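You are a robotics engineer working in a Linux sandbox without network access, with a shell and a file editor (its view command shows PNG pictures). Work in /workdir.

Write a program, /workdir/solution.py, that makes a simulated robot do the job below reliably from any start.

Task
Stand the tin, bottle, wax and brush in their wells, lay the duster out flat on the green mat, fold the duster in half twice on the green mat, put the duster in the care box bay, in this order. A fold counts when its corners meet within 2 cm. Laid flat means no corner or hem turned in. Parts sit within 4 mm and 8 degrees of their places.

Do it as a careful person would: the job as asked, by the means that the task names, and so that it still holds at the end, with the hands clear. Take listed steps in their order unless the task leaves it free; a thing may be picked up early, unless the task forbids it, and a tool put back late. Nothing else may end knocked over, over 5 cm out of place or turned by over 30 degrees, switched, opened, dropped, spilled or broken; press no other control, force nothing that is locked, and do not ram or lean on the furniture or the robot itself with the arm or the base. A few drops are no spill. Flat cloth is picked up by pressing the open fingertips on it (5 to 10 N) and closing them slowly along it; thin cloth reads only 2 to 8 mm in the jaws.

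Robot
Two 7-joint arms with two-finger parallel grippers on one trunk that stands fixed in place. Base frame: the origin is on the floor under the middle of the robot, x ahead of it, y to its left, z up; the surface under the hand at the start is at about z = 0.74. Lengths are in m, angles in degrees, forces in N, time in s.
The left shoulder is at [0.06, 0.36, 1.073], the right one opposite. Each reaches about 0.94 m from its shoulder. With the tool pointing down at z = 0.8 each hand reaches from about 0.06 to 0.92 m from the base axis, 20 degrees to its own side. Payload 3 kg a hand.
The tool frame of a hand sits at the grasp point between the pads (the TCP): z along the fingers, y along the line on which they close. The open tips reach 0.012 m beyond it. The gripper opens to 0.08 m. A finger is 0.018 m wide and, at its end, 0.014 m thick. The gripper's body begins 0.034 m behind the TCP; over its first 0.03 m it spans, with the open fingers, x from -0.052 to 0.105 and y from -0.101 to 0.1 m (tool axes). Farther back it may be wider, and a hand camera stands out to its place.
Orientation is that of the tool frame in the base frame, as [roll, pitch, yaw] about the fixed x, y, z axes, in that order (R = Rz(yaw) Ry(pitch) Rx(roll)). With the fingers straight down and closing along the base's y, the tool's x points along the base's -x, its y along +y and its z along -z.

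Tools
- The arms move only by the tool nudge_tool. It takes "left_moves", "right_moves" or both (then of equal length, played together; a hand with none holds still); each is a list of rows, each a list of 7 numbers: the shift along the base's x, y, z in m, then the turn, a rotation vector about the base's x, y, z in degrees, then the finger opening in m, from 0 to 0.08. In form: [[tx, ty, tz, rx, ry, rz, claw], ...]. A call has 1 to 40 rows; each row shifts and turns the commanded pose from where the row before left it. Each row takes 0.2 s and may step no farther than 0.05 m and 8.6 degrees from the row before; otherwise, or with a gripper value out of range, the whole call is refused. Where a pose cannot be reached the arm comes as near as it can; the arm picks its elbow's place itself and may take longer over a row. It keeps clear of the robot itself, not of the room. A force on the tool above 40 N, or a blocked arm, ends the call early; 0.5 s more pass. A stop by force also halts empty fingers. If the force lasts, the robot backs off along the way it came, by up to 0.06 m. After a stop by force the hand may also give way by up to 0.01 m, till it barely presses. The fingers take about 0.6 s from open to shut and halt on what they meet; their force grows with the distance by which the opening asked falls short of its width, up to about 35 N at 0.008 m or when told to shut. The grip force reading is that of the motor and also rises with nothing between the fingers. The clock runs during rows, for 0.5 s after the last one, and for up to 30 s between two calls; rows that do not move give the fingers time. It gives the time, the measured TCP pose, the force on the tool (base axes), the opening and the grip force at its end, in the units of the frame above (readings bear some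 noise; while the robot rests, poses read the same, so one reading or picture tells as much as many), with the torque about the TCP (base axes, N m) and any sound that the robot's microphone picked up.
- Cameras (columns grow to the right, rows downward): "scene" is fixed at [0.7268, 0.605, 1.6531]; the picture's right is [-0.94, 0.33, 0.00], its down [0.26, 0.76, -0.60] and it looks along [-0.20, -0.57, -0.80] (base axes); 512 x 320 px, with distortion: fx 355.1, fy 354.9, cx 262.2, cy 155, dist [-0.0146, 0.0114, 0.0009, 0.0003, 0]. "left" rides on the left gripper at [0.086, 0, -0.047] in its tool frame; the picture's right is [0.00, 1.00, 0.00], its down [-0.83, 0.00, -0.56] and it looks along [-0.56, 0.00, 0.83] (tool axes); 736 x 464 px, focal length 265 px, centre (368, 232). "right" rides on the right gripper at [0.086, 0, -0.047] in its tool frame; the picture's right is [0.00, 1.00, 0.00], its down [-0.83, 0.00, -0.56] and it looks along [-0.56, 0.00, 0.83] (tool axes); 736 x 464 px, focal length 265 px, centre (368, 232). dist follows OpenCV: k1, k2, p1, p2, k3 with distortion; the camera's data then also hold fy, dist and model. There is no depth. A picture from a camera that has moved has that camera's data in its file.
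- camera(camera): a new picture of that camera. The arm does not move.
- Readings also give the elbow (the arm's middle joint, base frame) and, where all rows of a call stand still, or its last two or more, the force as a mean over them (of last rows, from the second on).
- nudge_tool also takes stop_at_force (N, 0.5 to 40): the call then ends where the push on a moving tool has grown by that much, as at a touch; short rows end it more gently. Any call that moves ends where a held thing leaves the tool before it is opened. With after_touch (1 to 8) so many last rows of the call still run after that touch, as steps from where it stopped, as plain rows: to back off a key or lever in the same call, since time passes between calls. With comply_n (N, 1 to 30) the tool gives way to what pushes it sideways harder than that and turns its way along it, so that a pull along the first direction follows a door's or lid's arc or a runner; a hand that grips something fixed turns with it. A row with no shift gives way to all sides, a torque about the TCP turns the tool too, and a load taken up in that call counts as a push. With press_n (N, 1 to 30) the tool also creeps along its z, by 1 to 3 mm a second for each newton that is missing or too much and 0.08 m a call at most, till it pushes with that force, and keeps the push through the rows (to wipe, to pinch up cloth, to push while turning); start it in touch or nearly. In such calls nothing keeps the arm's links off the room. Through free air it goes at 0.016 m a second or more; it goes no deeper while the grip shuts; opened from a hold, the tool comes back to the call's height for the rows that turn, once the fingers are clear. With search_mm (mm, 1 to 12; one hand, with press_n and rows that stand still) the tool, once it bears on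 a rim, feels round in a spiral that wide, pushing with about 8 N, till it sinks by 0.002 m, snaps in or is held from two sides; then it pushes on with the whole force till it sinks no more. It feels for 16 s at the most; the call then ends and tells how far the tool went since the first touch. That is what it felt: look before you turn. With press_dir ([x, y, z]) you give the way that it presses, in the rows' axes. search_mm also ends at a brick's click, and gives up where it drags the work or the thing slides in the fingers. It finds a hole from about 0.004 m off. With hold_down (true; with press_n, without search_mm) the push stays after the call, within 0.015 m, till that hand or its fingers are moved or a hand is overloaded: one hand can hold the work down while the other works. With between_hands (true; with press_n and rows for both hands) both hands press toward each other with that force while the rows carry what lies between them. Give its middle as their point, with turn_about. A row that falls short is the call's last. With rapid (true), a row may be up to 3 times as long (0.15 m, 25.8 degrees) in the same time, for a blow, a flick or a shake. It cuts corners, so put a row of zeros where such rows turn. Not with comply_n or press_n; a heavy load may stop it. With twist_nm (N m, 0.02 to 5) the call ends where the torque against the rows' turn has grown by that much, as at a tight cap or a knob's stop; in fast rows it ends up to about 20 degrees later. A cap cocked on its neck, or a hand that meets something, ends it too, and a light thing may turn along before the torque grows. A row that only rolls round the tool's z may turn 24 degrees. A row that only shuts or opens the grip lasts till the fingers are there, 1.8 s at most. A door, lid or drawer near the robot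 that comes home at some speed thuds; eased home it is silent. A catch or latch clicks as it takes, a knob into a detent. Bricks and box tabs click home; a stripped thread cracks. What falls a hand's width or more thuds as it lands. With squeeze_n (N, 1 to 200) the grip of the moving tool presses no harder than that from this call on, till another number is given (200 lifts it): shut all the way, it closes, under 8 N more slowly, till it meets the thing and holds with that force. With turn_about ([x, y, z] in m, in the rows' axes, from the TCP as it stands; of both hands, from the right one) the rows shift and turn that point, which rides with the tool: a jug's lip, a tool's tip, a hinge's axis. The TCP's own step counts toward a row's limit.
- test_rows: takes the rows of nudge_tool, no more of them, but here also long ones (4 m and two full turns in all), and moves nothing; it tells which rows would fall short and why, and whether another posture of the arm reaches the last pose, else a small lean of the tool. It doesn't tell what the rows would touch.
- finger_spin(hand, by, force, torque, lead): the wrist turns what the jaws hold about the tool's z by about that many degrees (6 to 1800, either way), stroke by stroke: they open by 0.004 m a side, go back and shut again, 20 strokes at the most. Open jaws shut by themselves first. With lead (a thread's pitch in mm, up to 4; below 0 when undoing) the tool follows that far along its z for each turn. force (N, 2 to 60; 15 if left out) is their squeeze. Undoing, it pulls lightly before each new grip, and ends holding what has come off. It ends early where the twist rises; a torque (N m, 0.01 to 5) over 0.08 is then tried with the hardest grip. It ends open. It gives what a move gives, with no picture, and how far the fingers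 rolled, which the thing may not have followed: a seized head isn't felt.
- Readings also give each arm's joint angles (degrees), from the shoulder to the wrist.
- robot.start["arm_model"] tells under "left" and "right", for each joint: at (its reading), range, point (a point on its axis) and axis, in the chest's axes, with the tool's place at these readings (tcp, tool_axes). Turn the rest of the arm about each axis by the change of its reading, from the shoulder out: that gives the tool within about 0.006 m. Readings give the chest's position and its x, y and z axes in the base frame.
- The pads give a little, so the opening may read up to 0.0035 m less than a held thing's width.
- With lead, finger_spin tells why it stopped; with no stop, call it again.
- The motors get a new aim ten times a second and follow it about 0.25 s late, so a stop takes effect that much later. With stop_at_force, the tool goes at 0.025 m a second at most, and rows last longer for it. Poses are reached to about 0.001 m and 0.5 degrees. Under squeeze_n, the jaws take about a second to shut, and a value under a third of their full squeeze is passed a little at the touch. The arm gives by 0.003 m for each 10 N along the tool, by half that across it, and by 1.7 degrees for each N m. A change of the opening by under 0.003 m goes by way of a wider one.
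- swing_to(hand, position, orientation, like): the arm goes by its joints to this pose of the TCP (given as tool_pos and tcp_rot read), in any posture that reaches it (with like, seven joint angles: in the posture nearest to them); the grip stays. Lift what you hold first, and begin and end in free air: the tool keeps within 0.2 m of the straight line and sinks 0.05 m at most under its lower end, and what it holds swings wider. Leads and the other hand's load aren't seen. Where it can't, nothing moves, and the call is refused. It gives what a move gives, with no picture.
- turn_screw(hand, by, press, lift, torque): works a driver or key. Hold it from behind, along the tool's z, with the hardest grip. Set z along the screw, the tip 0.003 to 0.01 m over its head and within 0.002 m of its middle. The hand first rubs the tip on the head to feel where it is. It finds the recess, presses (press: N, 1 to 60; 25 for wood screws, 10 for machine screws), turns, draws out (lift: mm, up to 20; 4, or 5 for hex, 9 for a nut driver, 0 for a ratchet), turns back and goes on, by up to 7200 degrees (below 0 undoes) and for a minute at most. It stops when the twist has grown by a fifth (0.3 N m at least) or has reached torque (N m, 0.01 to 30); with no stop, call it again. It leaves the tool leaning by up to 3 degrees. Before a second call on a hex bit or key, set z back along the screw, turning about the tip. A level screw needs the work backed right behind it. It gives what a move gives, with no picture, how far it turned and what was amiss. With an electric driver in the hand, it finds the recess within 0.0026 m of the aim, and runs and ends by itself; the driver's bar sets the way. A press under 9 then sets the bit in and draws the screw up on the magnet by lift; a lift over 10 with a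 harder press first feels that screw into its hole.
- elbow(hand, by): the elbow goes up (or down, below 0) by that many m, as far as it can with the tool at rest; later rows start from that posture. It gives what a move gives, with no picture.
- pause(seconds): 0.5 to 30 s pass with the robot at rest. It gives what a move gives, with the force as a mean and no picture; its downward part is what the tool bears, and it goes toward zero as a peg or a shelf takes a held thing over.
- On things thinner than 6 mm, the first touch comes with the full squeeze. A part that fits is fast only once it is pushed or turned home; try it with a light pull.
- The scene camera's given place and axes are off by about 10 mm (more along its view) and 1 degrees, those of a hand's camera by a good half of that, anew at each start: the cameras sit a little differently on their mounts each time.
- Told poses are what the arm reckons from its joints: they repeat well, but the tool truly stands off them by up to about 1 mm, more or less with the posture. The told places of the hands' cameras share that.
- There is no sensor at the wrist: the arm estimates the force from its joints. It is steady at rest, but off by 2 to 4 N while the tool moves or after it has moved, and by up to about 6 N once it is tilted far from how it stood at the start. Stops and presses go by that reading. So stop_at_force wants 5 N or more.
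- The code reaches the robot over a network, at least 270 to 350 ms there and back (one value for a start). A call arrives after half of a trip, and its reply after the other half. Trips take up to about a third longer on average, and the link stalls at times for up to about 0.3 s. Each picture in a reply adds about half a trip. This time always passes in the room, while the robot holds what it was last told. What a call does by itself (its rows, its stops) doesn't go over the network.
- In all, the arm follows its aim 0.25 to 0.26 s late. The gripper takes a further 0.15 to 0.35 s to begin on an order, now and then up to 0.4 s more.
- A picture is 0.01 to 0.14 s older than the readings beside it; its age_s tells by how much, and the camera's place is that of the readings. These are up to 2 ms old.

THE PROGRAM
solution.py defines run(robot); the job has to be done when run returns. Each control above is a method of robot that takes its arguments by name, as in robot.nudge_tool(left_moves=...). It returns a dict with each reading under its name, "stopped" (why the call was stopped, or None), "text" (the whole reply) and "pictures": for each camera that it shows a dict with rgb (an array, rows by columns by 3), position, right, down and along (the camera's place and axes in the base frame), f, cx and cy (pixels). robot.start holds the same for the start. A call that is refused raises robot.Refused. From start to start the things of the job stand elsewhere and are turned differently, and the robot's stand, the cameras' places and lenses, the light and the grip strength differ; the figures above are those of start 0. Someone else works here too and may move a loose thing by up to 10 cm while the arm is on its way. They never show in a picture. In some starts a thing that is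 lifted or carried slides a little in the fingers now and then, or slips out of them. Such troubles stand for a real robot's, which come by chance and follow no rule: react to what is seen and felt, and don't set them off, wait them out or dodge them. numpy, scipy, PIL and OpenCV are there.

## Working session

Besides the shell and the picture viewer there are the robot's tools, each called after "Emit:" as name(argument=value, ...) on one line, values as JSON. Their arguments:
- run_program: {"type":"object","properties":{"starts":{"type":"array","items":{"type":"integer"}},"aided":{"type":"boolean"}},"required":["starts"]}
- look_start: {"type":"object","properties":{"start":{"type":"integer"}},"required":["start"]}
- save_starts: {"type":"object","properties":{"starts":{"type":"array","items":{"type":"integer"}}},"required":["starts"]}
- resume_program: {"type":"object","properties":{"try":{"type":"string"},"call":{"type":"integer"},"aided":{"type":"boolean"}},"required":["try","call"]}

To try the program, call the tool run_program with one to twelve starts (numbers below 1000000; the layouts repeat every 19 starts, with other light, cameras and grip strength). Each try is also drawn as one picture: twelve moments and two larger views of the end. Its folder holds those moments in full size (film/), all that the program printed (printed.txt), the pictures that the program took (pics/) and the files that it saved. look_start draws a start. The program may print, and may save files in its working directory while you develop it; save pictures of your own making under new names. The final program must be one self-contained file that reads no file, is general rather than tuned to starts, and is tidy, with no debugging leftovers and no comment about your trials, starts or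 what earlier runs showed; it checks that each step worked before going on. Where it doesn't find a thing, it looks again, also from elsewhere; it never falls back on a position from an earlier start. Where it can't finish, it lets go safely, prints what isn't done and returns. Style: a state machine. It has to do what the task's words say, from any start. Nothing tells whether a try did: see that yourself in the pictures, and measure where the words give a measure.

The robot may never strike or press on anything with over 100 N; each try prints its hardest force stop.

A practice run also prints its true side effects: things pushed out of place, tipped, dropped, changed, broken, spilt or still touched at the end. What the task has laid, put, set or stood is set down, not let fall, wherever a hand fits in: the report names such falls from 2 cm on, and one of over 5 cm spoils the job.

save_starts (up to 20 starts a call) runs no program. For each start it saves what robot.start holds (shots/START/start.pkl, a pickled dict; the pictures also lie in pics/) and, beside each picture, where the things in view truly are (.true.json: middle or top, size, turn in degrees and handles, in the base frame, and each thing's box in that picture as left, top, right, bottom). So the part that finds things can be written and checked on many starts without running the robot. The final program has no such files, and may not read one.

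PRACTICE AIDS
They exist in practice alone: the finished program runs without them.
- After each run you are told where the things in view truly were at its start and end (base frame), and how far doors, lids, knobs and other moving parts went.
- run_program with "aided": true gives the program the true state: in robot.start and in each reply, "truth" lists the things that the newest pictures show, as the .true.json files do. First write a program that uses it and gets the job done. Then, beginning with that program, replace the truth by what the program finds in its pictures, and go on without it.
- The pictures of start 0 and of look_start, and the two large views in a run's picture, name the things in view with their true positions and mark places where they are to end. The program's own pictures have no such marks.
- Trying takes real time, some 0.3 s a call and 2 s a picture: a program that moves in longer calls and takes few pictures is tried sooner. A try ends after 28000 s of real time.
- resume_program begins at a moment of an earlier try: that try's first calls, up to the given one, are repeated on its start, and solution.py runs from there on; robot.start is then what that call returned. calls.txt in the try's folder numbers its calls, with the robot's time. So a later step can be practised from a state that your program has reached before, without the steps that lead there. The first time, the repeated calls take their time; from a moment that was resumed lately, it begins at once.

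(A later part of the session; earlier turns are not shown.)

```bash
cd /workdir && ls && wc -l src/[a-i]_*.py src/devbase.py && cat variants.txt && cat queue.txt
```

```text
__pycache__
acts.py
build.py
c2.py
c3.py
cal8.pkl
cam.py
col8.pkl
crop.py
ds.pkl
ds.py
ds2.py
dv.py
ed1.py
ed2.py
ed3.py
ed4.py
ed5.py
ex.sh
f1.py
f2.py
folds.py
heaps.py
kin.py
lg.py
lib.py
lib_sub.py
mk.sh
mm.py
mont.py
pics
poses8.pkl
queue.bak
queue.txt
runs
sh1.py
shots
show.sh
solution.py
src
st.py
start0
t_box.py
t_box2.py
t_c.py
t_cal.py
t_cast.py
t_clear.py
t_cock.py
t_col.py
t_curl.py
t_dbg.py
t_det.py
t_drop.py
t_dry.py
t_ear.py
t_f2.py
t_fh.py
t_lab.py
t_lean.py
t_moved.py
t_one.py
t_out.py
t_parts.py
t_plan.py
t_pol.py
t_reach.py
t_seat.py
t_sk.py
t_srch.py
t_v.py
t_w.py
t_well.py
t_z.py
tops.py
v
variants.txt
    93 src/a_head.py
   158 src/b_arms.py
   241 src/c_view.py
   109 src/d_bench.py
   216 src/d_parts.py
   195 src/e_plan.py
   151 src/f_outline.py
   255 src/g_seat.py
   640 src/h_cloth.py
   234 src/i_job.py
    48 src/devbase.py
  2340 total
{'all':dict(setbacks=14,real=2100,cycles=3,after='x5.py')}
```

```bash
cd /workdir && cat src/h_cloth.py
```

```text
# ------------------------------------------------------------------ holding the duster

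# How to pinch: the opening, the TCP's way in from the edge, the layers under the fingers, and the
# widths between which they are all held, unbunched.  A scoop leans so that its outer finger runs on
# the mat, and slides inwards by `anchor` half openings so that its inner one pins the layers.
Bite = namedtuple("Bite", "jaw inset layers least most lean anchor", defaults=(0.08, 0, 0))
Hold = namedtuple("Hold", "pose bite slide", defaults=(np.zeros(3),))
EMPTY = 0.0008
TIP_BITE = Bite(0.045, 0.022, 2, EMPTY)
HEM_BITE = Bite(0.04, 0.012, 1, EMPTY)
PEEL_BITE = Bite(0.04, 0.034, 2, EMPTY)
MIDDLE_BITE = Bite(0.036, 0.0, 1, 0.0015)
END_SCOOP = Bite(0.04, 0.013, 2, 0.00285, 0.0076, 2.5, 1.2)
SECOND_SCOOP = Bite(0.044, 0.015, 2, 0.0027, lean=4, anchor=1.2)
CORNER_BITE = Bite(0.07, 0.024, 1, 0.0026)
FINGERTIPS = Bite(0.025, 0.0, 1, 0.0)
HEM_STROKE = Bite(0.0, 0.048, 4, 0.0, lean=-2, anchor=1.0)
CORNER_STROKE = Bite(0.0, 0.076, 2, 0.0, lean=-2.5, anchor=1.0)
LEAST_SPAN = 0.17
TIGHT, ROOMY = 0.18, 0.215
LAY_Z, STOW_Z = TABLE_Z + 0.03, TABLE_Z + 0.07
RUMPLED, TURNED_IN, SHEARED = 0.0005, 0.011, 0.005
V = {}  # DEV


def edge_hold(p, outward, prefer, bite):
    """The hold whose jaws close across an edge at p, with its yaw nearest to the one given."""
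    R = turn(bite.lean * left_of(outward)) @ tool(prefer + wrap(bearing(outward) + 90 - prefer, 180))
    return Hold(Pose(p - bite.inset * outward, R), bite, -bite.anchor / 2 * outward)


def yaw_of(pose):
    return tilt_and_yaw(pose.R)[1]


def elbow_room(poses):
    """How far apart the middle lines of the two arms are."""
    return cdist(*map(arm_balls, poses, poses.values())).min() if len(poses) == 2 else np.inf


def splayed(poses):
    """The poses of two hands, their wrists swung apart as far as the arms need."""
    for _ in range(6):
        if elbow_room(poses) > ROOMY:
            break
        axis = left_of(unit(poses["left"].p - poses["right"].p))
        swung = {h: Pose(pose.p, turn(3 * SIDE[h] * axis) @ pose.R) for h, pose in poses.items()}
        poses = {h: swung[h] if within_reach(h, swung[h], 0.005) else poses[h] for h in poses}
    return poses


def abreast(middle, z, heading, span):
    """A way point for both hands side by side, with their jaws closing along the heading."""
    return {h: (at_height(middle + SIDE[h] * span / 2 * compass(heading + 90), z), heading - 90 * SIDE[h])
            for h in HANDS}


class Cloth:
    """Sees the duster, pinches it up, carries it and lets it go."""

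    def __init__(self, bench):
        self.bench, self.arms = bench, bench.arms
        self.outline = None
        self.holds = {}
        self.missed = []
        self.last_held = None

    def on_mat(self, x, y, z=TABLE_Z):
        """A point given from the middle of the mat, along its edges as seen from the robot."""
        return at_height(placed(self.bench.mat, (x, y, 0)), z)

    def leftward(self):
        """How far left of the mat's middle the duster should lie, for the left hand's sake."""
        return np.clip(norm((self.bench.mat.p - shoulder("left"))[:2]) - 0.76, 0, 0.027)

    def laying(self, near, length, low):
        """How far ahead and how high the hands go to lay down this length of hanging cloth.

        Its lower end first trails a good way, so that no corner can turn under.
        """
        first, free = max(0.33 - self.bench.mat.p[0], near - 0.17), TABLE_Z + length + 0.018
        return [(first, free + 0.02), (first, free), *np.linspace((near - 0.01, free - 0.036), (near + length, low), 7)]

    def obstacles(self):
        return Planner(self.bench.box, self.bench.parts, None).obstacles(None)

    def look(self, spot=None):
        """Take the duster's outline from straight above."""
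        spot = (self.on_mat(-0.08, 0) if spot is None else spot) + 0.003 * UP
        for aside in (*ASIDE, (0, 0.35, 0), (0, -0.25, 0)):
            hand = "left" if (spot + aside)[1] > max(0.0, self.bench.mat.p[1] + 0.2) else "right"
            view = self.bench.look(hand, eye_pose(spot + aside, 180, 0, 0.42))
            try:
                self.outline = Outline(view, at_height(spot + aside, spot[2]), 0.42)
            except Setback:
                continue
            log('outline', self.outline.area / SQUARE ** 2, self.outline.whole, [(np.round(c.p[:2], 3).tolist(), round(c.angle), np.round(c.runs, 2).tolist(), round(c.blunt * 1000)) for c in self.outline.corners()]); log_cloth(self.bench.robot)  # DEV
            if self.outline.whole:
                return
            spot = self.outline.middle - [0.09, 0, 0]
        raise Setback("the duster is not wholly in sight")

    def reaching(self, hand, p, yaw):
        """The pose with the least lean at which the hand gets to a point, or None."""
        heading, obstacles = bearing(p - shoulder(hand)), self.obstacles()
        for lean, swerve in itertools.product(sorted(range(-30, 61, 3), key=abs), (0, 15, -15, 30, -30)):
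            pose = Pose(p, tool(yaw, lean, heading + swerve))
            if (within_reach(hand, pose, 0.005) and spare_reach(hand, pose) < 0.45
                    and gap_to(obstacles, placed(pose, HAND_BODY)) > 0.008):
                return pose

    def posed(self, way):
        """The way points with a pose wherever they give a hand only a point and a yaw."""
        way = [{h: goal if isinstance(goal, Pose) else self.reaching(h, *goal) for h, goal in point.items()}
               for point in way]
        if not all(all(point.values()) for point in way):
            raise Setback("the way for the duster is out of reach")
        return [splayed(point) for point in way]

    def touching(self, hold):
        """The pose of a hold when the fingertips are just over the cloth."""
        ground = ground_level(self.bench.box, hold.pose.p)
        return resting_on(hold.pose, hand_points(hold.bite.jaw), ground + 0.002 + 0.0008 * hold.bite.layers)

    def workable(self, holds, way_on=lambda poses: []):
        """The holds, leaning about their closing lines no more than reach and room ask; or None.

        Two hands must also be able to go on together along way_on(their poses).
        """
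        obstacles, choices = self.obstacles(), {h: [] for h in holds}
        for (hand, hold), lean in itertools.product(holds.items(), (0, 9, -9, 18, -18, 27, -27)):
            hold = hold._replace(pose=Pose(hold.pose.p, turn(lean * hold.pose.R[:, 1]) @ hold.pose.R))
            low = self.touching(hold)
            if within_reach(hand, low, 0.005) and gap_to(obstacles, placed(low, hand_points(hold.bite.jaw))) > 0.002:
                choices[hand].append((lean ** 2, hold, low))
        ranked = []
        for choice in itertools.product(*choices.values()):
            leans, chosen, poses = (dict(zip(holds, column)) for column in zip(*choice))
            if elbow_room(poses) > TIGHT:
                ranked.append((sum(leans.values()) + 8000 * max(0, ROOMY - elbow_room(poses)), chosen, poses))
        for _, chosen, poses in sorted(ranked, key=lambda entry: entry[0])[:3]:
            if len(holds) == 1 or self.arms.can_follow(*self.arms.overhead(**poses), *self.posed(way_on(poses))):
                return chosen

    def misses_at(self, p):
        return sum(norm((p - spot)[:2]) < 0.035 for spot in self.missed)

    def pinch(self, holds):
        """Press open fingertips on the cloth and close them slowly, after a last look at it.

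        Fingers that straddle a narrow tip stay just clear of the bare mat instead.
        """
        arms, earlier = self.arms, self.missed
        self.missed = earlier + [hold.pose.p for hold in holds.values()]
        arms.park(*[h for h in HANDS if h not in holds])
        above = {h: Pose(at_height(hold.pose.p, 0.84), hold.pose.R) for h, hold in holds.items()}
        arms.move(*arms.overhead(**above), *[still(h) for h in holds])
        low, pressing = {}, []
        for hand, hold in holds.items():
            close = Outline(self.bench.picture(hand), hold.pose.p, 0.1)
            shift = self.outline.correction(close, hold.pose.p)
            low[hand] = Pose(self.touching(hold).p + shift, hold.pose.R)
            tips = placed(hold.pose, [(0, s * (hold.bite.jaw / 2 + 0.005), 0) for s in (1, -1)])
            log('shift', hand, shift * 1000, [round(self.outline.depth(p) * 1000) for p in tips], 'lean', round(norm(tilt_and_yaw(hold.pose.R)[0])))  # DEV
            if max(map(self.outline.depth, tips)) > 0.008:
                pressing.append(hand)
        arms.move({**{h: at_height(low[h].p, 0.82) for h in holds},
                   **{h + "_jaw": holds[h].bite.jaw for h in holds}, "rows": 2},
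                  {h: raised(low[h], 0.012) for h in holds}, {**low, "step": 0.004}, step=0.02)
        self.holds = holds
        self.close([h for h in holds if h not in pressing], -0.0015)
        self.close(pressing, 0, press_n=8)
        log('pinched', [arms.width(h) * 1000 for h in holds], pressing); log_cloth(self.bench.robot)  # DEV
        if not self.failed_holds():
            arms.feel({h: raised(arms.aim[h], 0.02) for h in holds}, *[still(h) for h in holds], step=0.01)
        log('lifted', [arms.width(h) * 1000 for h in holds])  # DEV
        missed = [hold.pose.p for hold in self.failed_holds()]
        self.missed = earlier + missed if missed else []
        if missed:
            raise Setback("the fingers did not take up the cloth")

    def failed_holds(self):
        return [hold for h, hold in self.holds.items() if not hold.bite.least < self.arms.width(h) < hold.bite.most]

    def close(self, hands, settle, **options):
        """Shut jaws at an even pace: the rows creep, so that none of them waits for the fingers."""
        arms, holds = self.arms, self.holds
        for _ in range(3 if hands else 0):
            start = {h: raised(arms.aim[h], settle) for h in hands}
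            jaw = {h: min(arms.width(h), holds[h].bite.jaw) for h in hands}
            count = max(1, int(min(jaw.values()) / 0.0039))
            stopped = arms.feel({**start, **{h + "_jaw": jaw[h] for h in hands}, "rows": 3}, *[
                {**{h: placed(start[h], (0.0003 * (k % 2), 0, 0)) + k / count * jaw[h] * holds[h].slide for h in hands},
                 **{h + "_jaw": (1 - k / count) * jaw[h] for h in hands}}
                for k in range(1, count + 1)], {**dict.fromkeys(hands), "rows": 4}, **options)
            if not stopped:
                return
            if "left the tool" not in stopped:
                raise Setback(stopped)
            settle = 0

    def rub(self, holds, way, force):
        """Press fingertips on the duster, and go through the way points that way(their poses) gives."""
        arms, low = self.arms, {h: self.touching(hold) for h, hold in holds.items()}
        arms.park(*[h for h in HANDS if h not in holds])
        arms.move(*arms.overhead(**{h: raised(low[h], 0.06) for h in holds}),
                  {h + "_jaw": hold.bite.jaw for h, hold in holds.items()})
        arms.move({h: raised(low[h], 0.012) for h in holds}, {**low, "step": 0.004}, step=0.02)
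        arms.feel({**low, "rows": 6}, *way(low), press_n=force)
        log('rubbed', [arms.reading[h + '_ft_force'] for h in holds], arms.reading['stopped']); log_cloth(self.bench.robot)  # DEV
        arms.move({**{h: raised(arms.aim[h], 0.008) for h in holds}, "step": 0.004},
                  {h: raised(arms.aim[h], 0.08) for h in holds}, step=0.02)

    def stroke(self, hand, hold):
        """Pin the duster with one finger, and open the jaws so that the other strokes it outwards."""
        self.rub({hand: hold}, lambda low: [
            *[{hand: low[hand].p - jaw * hold.slide, hand + "_jaw": jaw}
              for jaw in np.arange(0.004, hold.bite.inset, 0.004)], still(hand)], 4)

    def stroke_corner(self, corner, outward, bite=CORNER_STROKE):
        """Stroke a corner from the inside out, with whichever hand finds room."""
        for hand, flip in itertools.product(("right", "left"), (0, 180)):
            start = edge_hold(corner, outward, flip - 45 * SIDE[hand], bite)
            end = Hold(Pose(start.pose.p - bite.inset * start.slide, start.pose.R), bite._replace(jaw=bite.inset))
            holds = self.workable({hand: end})
            if holds:
                log('stroke corner', hand, corner[:2])  # DEV
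                return self.stroke(hand, start._replace(pose=Pose(start.pose.p, holds[hand].pose.R)))

    def carry(self, way, step):
        """Take the cloth through way points, and check that it is still held."""
        arms = self.arms
        arms.move(*self.posed(way), step=step)
        arms.aim.update({h: arms.pose(h) for h in self.holds})
        if min(map(arms.width, self.holds)) < EMPTY:
            raise Setback("the duster has slipped out of the jaws")

    def let_go(self, ahead=None):
        """Open the jaws; with a way ahead, stroke the hem that they held out flat."""
        arms, holds = self.arms, self.holds
        arms.move({**{h + "_jaw": 0.025 for h in holds}, "rows": 4})
        self.holds, self.last_held = {}, [arms.aim[h].p for h in holds] if len(holds) == 2 else None
        if ahead is not None:
            arms.feel(*[{h: self.skimming(h, arms.aim[h].p + s * ahead) for h in holds}
                        for s in np.arange(0, 0.041, 0.0133)], step=0.015)
        arms.move({h: raised(arms.aim[h], 0.08) for h in holds}, step=0.025)

    def skimming(self, hand, p):
        """The pose in which the hand passes as low over the cloth as it can, or None."""
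        for z in TABLE_Z + np.arange(0.018, 0.04, 0.006):
            pose = self.reaching(hand, at_height(p, z), yaw_of(self.arms.aim[hand]))
            if pose and placed(pose, hand_points(0.025))[:, 2].min() > TABLE_Z + 0.003:
                return pose

    def put_down(self):
        """Lay whatever the hands still hold of the duster down, and open them."""
        arms = self.arms
        holding = [h for h in self.holds if arms.width(h) > EMPTY]
        if holding and arms.aim[holding[-1]].p[2] > 0.85:
            hand = holding[-1]
            arms.move({OTHER[hand] + "_jaw": 0.04, "rows": 4})
            self.holds = {hand: self.holds[hand]}
            arms.park(OTHER[hand])
            self.draw_out()
        elif self.holds:
            arms.feel({h: at_height(arms.aim[h].p, min(LAY_Z, arms.aim[h].p[2] + 0.003)) for h in self.holds},
                      step=0.01, stop_at_force=10)
            self.let_go()

    def draw_out(self):
        """Hang the duster from the one hand that holds it, and draw it out across the mat."""
        (hand,) = self.holds
        now, yaw = self.arms.aim[hand], -90 * SIDE[hand]
        line = np.clip(0.57 - self.bench.mat.p[0], -0.08, 0.0)
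        start = self.on_mat(line, 0.2, 1.16)
        end = self.on_mat(line - 0.03, -0.22 if hand == "right" else 0.0, LAY_Z)
        self.carry([{hand: (at_height(now.p, max(0.9, now.p[2])), yaw_of(now))},
< truncated lines 280-387 >
...)), TIP_BITE)

    def hem_hold(self, hand, p, outward, bite=HEM_BITE):
        """The hold whose jaws close across a hem; deeper where one has failed."""
        more = 0.008 * self.cloth.misses_at(p - bite.inset * outward)
        return edge_hold(p, outward, -90 * SIDE[hand], bite._replace(jaw=bite.jaw + more, inset=bite.inset + more))

    def is_last_fold(self, *points):
        """Whether points lie along the line that the duster last hung from, doubled."""
        ends = self.cloth.last_held
        return ends is not None and self.cloth.outline.area < 0.8 * SQUARE ** 2 and (
            cdist(points, np.linspace(*ends, 20)).min(1).max() < 0.07)

    def hem_lifts(self):
        """Lifts by two points of a long stretch of hem that starts at a square corner.

        Where the duster lies in half, only the upper of its two hems is taken.
        """
        outline, best = self.cloth.outline, 0.045
        halved = outline.area < 0.6 * SQUARE ** 2 and outline.area > 0.85 * np.prod(outline.sides()[:2])
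        bite = PEEL_BITE if halved else HEM_BITE
        for corner in filter(is_square, outline.corners()):
            for arm, run, side in zip(corner.arms, corner.runs, (1, -1)):
                along = unit(outline.nearest(corner.p + min(run, SQUARE) * arm) - corner.p)
                outward = -side * left_of(along)
                if run > SQUARE + 0.02 or self.is_last_fold(corner.p, corner.p + run * along):
                    continue
                for first, last in itertools.product({best, 0.016}, min(run, SQUARE) - np.arange(0.016, 0.12, 0.0145)):
                    ends = [corner.p + first * along, outline.nearest(corner.p + last * along)]
                    if last - first > LEAST_SPAN and outline.depth(ends[1] - 0.036 * outward) > 0.003:
                        worth = (0.5 - abs(first - best) - abs(SQUARE - best - last) - 0.04 * outward[0]
                                 - 0.04 * sum(map(self.cloth.misses_at, ends)))
                        ends.sort(key=lambda p: -p[1])
                        lift = Lift(worth, {h: self.hem_hold(h, p, outward, bite) for h, p in zip(HANDS, ends)},
                                    True, np.sign(along[1]) * (SQUARE - first - last) / 2,
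                                    SQUARE + 0.002 - bite.inset - bite.jaw / 2)
                        yield lift._replace(worth=worth - 2 * max(0, self.overreach(lift, *self.foot(lift))))

    def tip_lifts(self):
        """Lifts by two tips of the edge, the more like the ends of one hem the better."""
        outline = self.cloth.outline
        corners = list(filter(is_square, outline.corners()))
        for ends in itertools.combinations(outline.tips(), 2):
            ends = sorted(ends, key=lambda p: -p[1])
            along, span, holds = unit(ends[0] - ends[1]), norm(ends[0] - ends[1]), {}
            if span < LEAST_SPAN + 0.02 or self.is_last_fold(*ends):
                continue
            worth = min(span, 0.25, 0.56 - span)
            for hand, p in zip(HANDS, ends):
                holds[hand] = self.tip_hold(p, unit(unit(outline.jut(p)) + SIDE[hand] * along))
                worth += 2 * norm(outline.jut(p)) - 0.03 * self.cloth.misses_at(p)
                for corner in corners:
                    k = int(np.argmin([SIDE[hand] * arm @ along for arm in corner.arms]))
                    arm = corner.arms[k]
                    if norm(corner.p - p) < 0.015 and outline.area > 0.33 * SQUARE ** 2 and -SIDE[hand] * arm @ along > 0.8:
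                        holds[hand] = self.hem_hold(hand, corner.p + 0.016 * arm, (2 * k - 1) * left_of(arm))
                        worth += 0.03
            yield Lift(worth, holds, False, 0.0, HANGING)

    def overreach(self, lift, near, aside):
        """How far beyond its reach the left hand would end in laying the duster down from here."""
        span = norm(lift.holds["left"].pose.p - lift.holds["right"].pose.p)
        end = self.cloth.on_mat(near + lift.depth + 0.03 * lift.is_hem, aside + span / 2)
        return norm((end - shoulder("left"))[:2]) - 0.85

    def foot(self, lift):
        """Where on the mat the lower end of the hanging duster is to come to rest."""
        near = np.clip(0.46 - self.cloth.bench.mat.p[0], 0.022 - MAT_HALF - 0.03 * (not lift.is_hem), 0.07 - MAT_HALF)
        aside = self.cloth.leftward() - lift.aside
        return np.array([max(near - 1.25 * max(0, self.overreach(lift, near, aside)), -0.035 - MAT_HALF), aside])

    def rise(self, lift, poses):
        """Way points that lift the duster from these poses until it hangs square to the mat."""
        left, right = (poses[h].p for h in HANDS)
        middle, heading, span = (left + right) / 2, bearing(left - right) - 90, norm(left - right) - 0.003
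        start, ahead = self.cloth.on_mat(*self.foot(lift) - [0.06, 0]), bearing(self.cloth.bench.mat.R[:, 0])
        return [{h: Pose(p, poses[h].R) for h, (p, _) in abreast(middle, 0.82, heading, span).items()}] + [
            abreast(middle + s * (start - middle), min(TABLE_Z + HANGING + 0.055, 0.87 + 0.45 * s),
                    heading + s * (ahead - heading), span) for s in (0.35, 0.6, 0.8, 1)]

    def span(self):
        return norm(self.arms.pose("left").p - self.arms.pose("right").p)

    def pull_taut(self, heading):
        """Draw the hands apart until the duster between them pulls."""
        arms, room = self.arms, (0.38 - self.span()) * compass(heading + 90)
        arms.feel({h: arms.aim[h].p + SIDE[h] * room / 2 for h in HANDS}, step=0.002, stop_at_force=6)
        log('taut', self.span(), bool(arms.reading['stopped']), arms.reading['left_ft_force'], arms.reading['right_ft_force'])  # DEV

    def lay_by_two(self, lift):
        """Hang the duster between both hands and lay it down, moving away from the robot."""
        cloth, arms, ahead = self.cloth, self.arms, bearing(self.cloth.bench.mat.R[:, 0])
        cloth.pinch(lift.holds)
        cloth.carry(self.rise(lift, {h: arms.pose(h) for h in HANDS}), 0.04)
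        (near, aside), span, depth = self.foot(lift), self.span(), lift.depth
        if not lift.is_hem:
            self.pull_taut(ahead)
            span = min(self.span() - 0.006, 0.335)
            depth *= min(1, (SQUARE - 0.025) / span)
            aside = min(aside, 0.155 - span / 2)
        log('hanging', span); log_cloth(cloth.bench.robot)  # DEV
        for short in np.arange(0, 0.05, 0.01):
            end = cloth.on_mat(near + depth - short, aside, LAY_Z + short)
            if cloth.reaching("left", *abreast(end, end[2], ahead, span)["left"]):
                break
        log('foot', near, aside, short)  # DEV
        way = (cloth.laying(near - short, depth, LAY_Z + short) if lift.is_hem else
               np.linspace((near - 0.06, TABLE_Z + depth + 0.035), (near + depth - short, LAY_Z + short), 8))
        cloth.carry([abreast(cloth.on_mat(x, aside), z, ahead, span) for x, z in way], 0.03)
        cloth.let_go(compass(ahead) if lift.is_hem else None)


# ------------------------------------------------------------------ folding and stowing the duster

class Folding:
    """Halves the duster from far to near and then from left to right, and takes it to the bay."""

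    def __init__(self, cloth):
        self.cloth, self.arms = cloth, cloth.arms

    def lies_folded(self, folds, neatly=False):
        """Whether the outline is that of the duster with so many folds.

        Corners that miss each other make the near or the right side too long, or leave a gap
        at a corner of the quadrangle; a corner that is turned in shortens a side.
        """
        outline = self.cloth.outline
        wanted = SQUARE / np.array([(1, 1), (1, 2), (2, 2)][folds] * 2)
        excess, fill = outline.sides() - wanted, outline.area / np.prod(wanted[:2])
        whole_corners = outline.gaps().max() < TURNED_IN
        log('sides', folds, excess * 1000, fill, 'corner gaps', [round(-outline.depth(p) * 1000) for p in outline.quadrangle()], 'rumples', round(outline.rumples * 1e6))  # DEV
        if folds == 0:
            return abs(excess).max() < 0.014 and fill > 0.945 and whole_corners
        if neatly and folds == 1:
            return excess.max() < 0.0055 and excess[1::2].min() > -0.006 and excess.min() > -0.014 and whole_corners
        if neatly and (excess[:2].max() > 0.0095 or outline.gaps()[1] > 0.008 or outline.rumples > RUMPLED):
            return False
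        return excess.max() < 0.02 and excess.min() > -0.026 and abs(fill - 1) < 0.14

    def lies_on_mat(self):
        mat = self.cloth.bench.mat
        return abs((self.cloth.outline.points - mat.p) @ mat.R)[:, :2].max() < MAT_HALF

    def lies_in_bay(self):
        box = self.cloth.bench.box
        x, y, _ = ((self.cloth.outline.points - box.p) @ box.R).T
        return x.min() > 0.002 - BOX_HALF[0] and x.max() < INSERT_X and abs(y).max() < BOX_HALF[1] - 0.002

    def side_points(self, share):
        """Points on the left and the right edge, this share of the way from the near edge."""
        near_left, near_right, far_right, far_left = self.cloth.outline.quadrangle()
        return near_left + share * (far_left - near_left), near_right + share * (far_right - near_right)

    def first_holds(self):
        """Holds near both ends of the line that halves the flat duster, or None."""
        left, right = self.side_points(0.5)
        along = unit(left - right)
        for inset in (0.035, 0.026, 0.018):
            holds = self.cloth.workable({
                h: edge_hold(p - SIDE[h] * inset * along, left_of(along), -90 * SIDE[h], MIDDLE_BITE)
                for h, p in zip(HANDS, (left, right))})
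            if holds:
                return holds

    def fold_once(self, holds):
        """Lift the duster along its middle, and lay the two halves down together."""
        cloth, mat = self.cloth, self.cloth.bench.mat
        cloth.pinch(holds)
        starts = {h: self.arms.pose(h) for h in HANDS}
        span = norm(starts["left"].p - starts["right"].p) - 0.002
        length = (SQUARE - holds["left"].bite.jaw) / 2
        near, top = np.clip(0.45 - mat.p[0], 0.025 - MAT_HALF, 0.08 - MAT_HALF), TABLE_Z + length + 0.04
        cloth.carry([{h: (at_height(pose.p, top), yaw_of(pose)) for h, pose in starts.items()}], 0.025)
        log('hanging', [self.arms.width(h) * 1000 for h in starts]); log_cloth(cloth.bench.robot)  # DEV
        cloth.carry([abreast(cloth.on_mat(x, cloth.leftward()), z, bearing(mat.R[:, 0]), span)
                     for x, z in cloth.laying(near, length, TABLE_Z + 0.018)], 0.025)
        log('laid'); log_cloth(cloth.bench.robot)  # DEV
        cloth.let_go()

    def smooth_corners(self):
        """Stroke the two pairs of corners of the once folded duster flat."""
        ring = self.cloth.outline.quadrangle()
        for corner, beside, behind in (ring[[0, 1, 3]], ring[[1, 0, 2]]):
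            self.cloth.stroke_corner(corner, unit(unit(corner - beside) + unit(corner - behind)))

    def fold_again(self):
        """Scoop up both layers of the left end, and take them over to the right one."""
        cloth, arms = self.cloth, self.arms
        bite, share = (SECOND_SCOOP, 0.41) if cloth.misses_at(self.side_points(0.35)[0]) else (END_SCOOP, 0.35)
        left, right = self.side_points(share)
        across = unit(right - left)
        cloth.pinch({"right": edge_hold(left, -across, 0, bite)})
        start = placed(arms.pose("right"), (0, 0, 0.012))
        end = right - (bite.inset + bite.jaw / 2 - 0.003) * across - 0.003 * left_of(across)

        def tips_at(p, height, lean):
            R = tool(bearing(across) + 90, lean, bearing(-across))
            return {"right": Pose(at_height(p, TABLE_Z + height) - 0.012 * R[:, 2], R)}

        cloth.carry([tips_at(start + (s + (1 - np.cos(np.pi * s)) / 2) / 2 * (end - start),
                             0.004 + 0.01 * s + 0.05 * np.sin(np.pi * s), np.interp(s, (0, 0.15, 0.5), (0, 5, 25)))
                     for s in np.linspace(0, 1, 12)[1:]], 0.025)
        log('laid', [arms.width('right') * 1000]); log_cloth(cloth.bench.robot)  # DEV
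        cloth.holds, cloth.last_held = {}, None
        arms.move({**tips_at(end + 0.012 * across, 0.014, 25), "right_jaw": 0.02, "rows": 4})
        arms.move(tips_at(end + 0.045 * across, 0.032, 25), tips_at(end + 0.06 * across, 0.09, 0), step=0.015)

    def smooth(self):
        """Stroke the loose hems of the folded duster flat, ever nearer to its corners."""
        for share in (0.33, 0.2, 0.08):
            left, right = self.side_points(share)
            self.cloth.stroke("right", edge_hold(right, unit(right - left), 0, HEM_STROKE))

    def corner_hold(self):
        """The hold on the closed corner of the twice folded duster, and the way out from it."""
        _, loose, _, closed = self.cloth.outline.quadrangle()
        outward = unit(closed - loose)
        return Hold(Pose(closed - CORNER_BITE.inset * outward, tool(bearing(outward))), CORNER_BITE), outward

    def draw_left(self):
        """Draw the folded duster towards the box by its closed corner: this pulls its layers straight."""
        cloth, (hold, outward) = self.cloth, self.corner_hold()
        holds = cloth.workable({"right": hold}) or cloth.workable({"left": hold})
        if not holds:
            raise Setback("the folded duster is out of reach")
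        cloth.pinch(holds)
        (hand,), end = holds, cloth.on_mat(np.clip(0.68 - cloth.bench.mat.p[0], -0.005, 0.03), 0.125, LAY_Z)
        cloth.carry([{hand: (at_height(hold.pose.p + 0.03 * outward, STOW_Z), bearing(outward))},
                     {hand: (at_height(end - 0.06 * compass(45), STOW_Z), 45)}, {hand: (end, 45)}], 0.025)
        cloth.let_go()

    def stow(self):
        """Take the folded duster by its closed corner, and draw it low over the rim into the bay.

        Tells whether there was a hand that could go all the way.
        """
        cloth, box, (hold, outward) = self.cloth, self.cloth.bench.box, self.corner_hold()
        ahead = box.R @ compass(52)
        end, yaw = placed(box, BAY_MIDDLE + [0.056, 0.045, 0.02]), bearing(box.R[:, 0]) + 32
        for hand in HANDS:
            holds = cloth.workable({hand: hold})
            ends = [cloth.reaching(hand, end + lift * UP, yaw) for lift in np.arange(0, 0.03, 0.005)]
            ends = [pose for pose in ends if pose and placed(pose, HAND_BODY)[:, 2].min() > TABLE_Z + 0.03]
            if holds and ends:
                break
        else:
            return False
        cloth.pinch(holds)
        way = [at_height(p, STOW_Z) for p in (hold.pose.p + 0.03 * outward, end - 0.19 * ahead, end - 0.1 * ahead)]
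        way.append(at_height(end - 0.04 * ahead, STOW_Z - 0.01))
        cloth.carry([{hand: (p, yaw)} for p in way] + [{hand: ends[0]}], 0.025)
        log('laid', [self.arms.width(hand) * 1000], hand, bool(ends), tilt_and_yaw(self.arms.aim[hand].R)[0]); log_cloth(cloth.bench.robot)  # DEV
        cloth.let_go()
        return True
```

```bash
cd /workdir && sed -n 278,390p src/h_cloth.py
```

```text
        end = self.on_mat(line - 0.03, -0.22 if hand == "right" else 0.0, LAY_Z)
        self.carry([{hand: (at_height(now.p, max(0.9, now.p[2])), yaw_of(now))},
                    {hand: (at_height((now.p + start) / 2, 1.17), yaw)}, {hand: (start, yaw)}], 0.045)
        self.carry([{hand: (start + s * (end - start), yaw)} for s in np.linspace(0, 1, 6)[1:]], 0.035)
        self.let_go()


# ------------------------------------------------------------------ laying the duster out

# A way to lift the duster by both hands: its middle will hang `aside` to the left of them, and
# its lower end `depth` below them.
Lift = namedtuple("Lift", "worth holds is_hem aside depth")
HANGING = SQUARE - 0.03


class Spreading:
    """Opens the duster by hanging it between both hands, at last by the two ends of one hem."""

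    def __init__(self, cloth):
        self.cloth, self.arms = cloth, cloth.arms

    def choose(self):
        """The most promising lift that the hands can make, or None."""
        cloth = self.cloth
        for lift in sorted((*self.hem_lifts(), *self.tip_lifts()), key=lambda lift: -lift.worth):
            left, right = (lift.holds[h].pose.p for h in HANDS)
            if (abs(wrap(bearing(left - right) - 90)) < 80 and norm(left - right) > LEAST_SPAN - 0.01
                    and max(map(cloth.misses_at, (left, right))) < 3):
                holds = cloth.workable(lift.holds, lambda poses: self.rise(lift, poses))
                if holds:
                    return lift._replace(holds=holds)

    def step(self):
        cloth, outline = self.cloth, self.cloth.outline
        self.arms.park("left")
        lift = self.choose()
        if lift:
            log('ACT', 'hem' if lift.is_hem else 'tip', *[h.pose.p[:2] for h in lift.holds.values()], round(lift.worth, 3))  # DEV
            return self.lay_by_two(lift)
        tips = sorted(outline.tips(), key=lambda p: 0.1 * cloth.misses_at(p) - norm(p - outline.middle))
        for hand, p, flip in itertools.product(("right", "left"), tips, (1, -1)):
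            holds = cloth.workable({hand: self.tip_hold(p, unit(outline.jut(p)), flip)})
            if holds:
                log('ACT drag', p[:2])  # DEV
                cloth.pinch(holds)
                return cloth.draw_out()
        raise Setback("the duster is out of reach")

    def unfold(self):
        """Pinch up the top layer of the twice folded duster by its loose corner, and draw it out."""
        cloth = self.cloth
        _, corner, _, closed = cloth.outline.quadrangle()
        hold = Hold(Pose(corner + 0.055 * unit(closed - corner), tool(0)), PEEL_BITE._replace(layers=4))
        holds = cloth.workable({"right": hold}) or cloth.workable({"left": hold})
        if holds:
            cloth.pinch(holds)
            cloth.draw_out()

    def slide(self):
        """Draw the flat duster into place on the mat, by fingertips near its leading edge."""
        cloth, outline = self.cloth, self.cloth.outline
        near = np.clip(0.46 - cloth.bench.mat.p[0], 0.016 - MAT_HALF, 0.07 - MAT_HALF)
        shift = at_height(cloth.on_mat(near + SQUARE / 2, cloth.leftward()) - outline.middle, 0)
        lead = next(p for p in outline.middle + np.arange(0.2, -0.1, -0.005)[:, None] * unit(shift)
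                    if outline.depth(p) > 0.03)
        hold = Hold(Pose(lead, tool(wrap(bearing(shift), 180))), FINGERTIPS._replace(jaw=0.04))
        hand = max(HANDS, key=lambda h: spare_reach(h, Pose(hold.pose.p + shift, hold.pose.R)))
        cloth.rub({hand: hold}, lambda low: [{hand: low[hand].p + shift, "step": 0.006}], 5)

    def lies_open(self):
        """Whether the duster lies so nearly flat that fingertips can do the rest."""
        outline = self.cloth.outline
        excess = outline.sides() - SQUARE
        return outline.area > 0.88 * SQUARE ** 2 and -0.033 < excess.min() and excess.max() < 0.014

    def slack(self):
        """A left and a right corner of the open duster that are too near, and by how much; or None."""
        outline = self.cloth.outline
        ring, skew, (near, _, far, _) = outline.quadrangle(), outline.skew(), SQUARE - outline.sides()
        if abs(skew) > SHEARED:
            return ring[[0, 2] if skew > 0 else [3, 1]], abs(skew)
        if max(near, far) > 0.012:
            return ring[[0, 1] if near > far else [3, 2]], max(near, far)

    def stretch(self):
        """Take the slack out of the open duster, by fingertips near the two corners."""
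        cloth, middle, (ends, slack) = self.cloth, self.cloth.outline.middle, self.slack()
        pull = (slack + 0.003) / 2 * unit(ends[0] - ends[1])

        def fingertips(hand, p):
            yaw = bearing(p - shoulder(hand)) - 180 * SIDE[hand] * (p[0] > middle[0])
            return Hold(Pose(p, tool(yaw)), FINGERTIPS)

        for inset in (0.05, 0.07, 0.09, 0.11):
            holds = cloth.workable({h: fingertips(h, p + inset * unit(middle - p)) for h, p in zip(HANDS, ends)})
            if holds:
                log('stretch', inset, slack * 1000, 3 + 400 * slack, ends[:, :2])  # DEV
                return cloth.rub(holds, lambda low: [{h: low[h].p + s * SIDE[h] * pull for h in HANDS}
                                                     for s in np.linspace(0.2, 1, 5)], 10)

    def turn_out(self):
        """Stroke the corner of the open duster that is most turned in, from the inside out."""
        outline = self.cloth.outline
        corner = outline.quadrangle()[np.argmax(outline.gaps())]
        self.cloth.stroke_corner(corner, unit(corner - outline.middle))

    def tip_hold(self, p, outward, flip=1):
        """The hold whose jaws close across a tip of the duster; deeper where one has failed."""
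        inset = TIP_BITE.inset + 0.012 * self.cloth.misses_at(p - TIP_BITE.inset * outward)
        return Hold(Pose(p - inset * outward, tool(bearing(-flip * outward))), TIP_BITE)

    def hem_hold(self, hand, p, outward, bite=HEM_BITE):
        """The hold whose jaws close across a hem; deeper where one has failed."""
```

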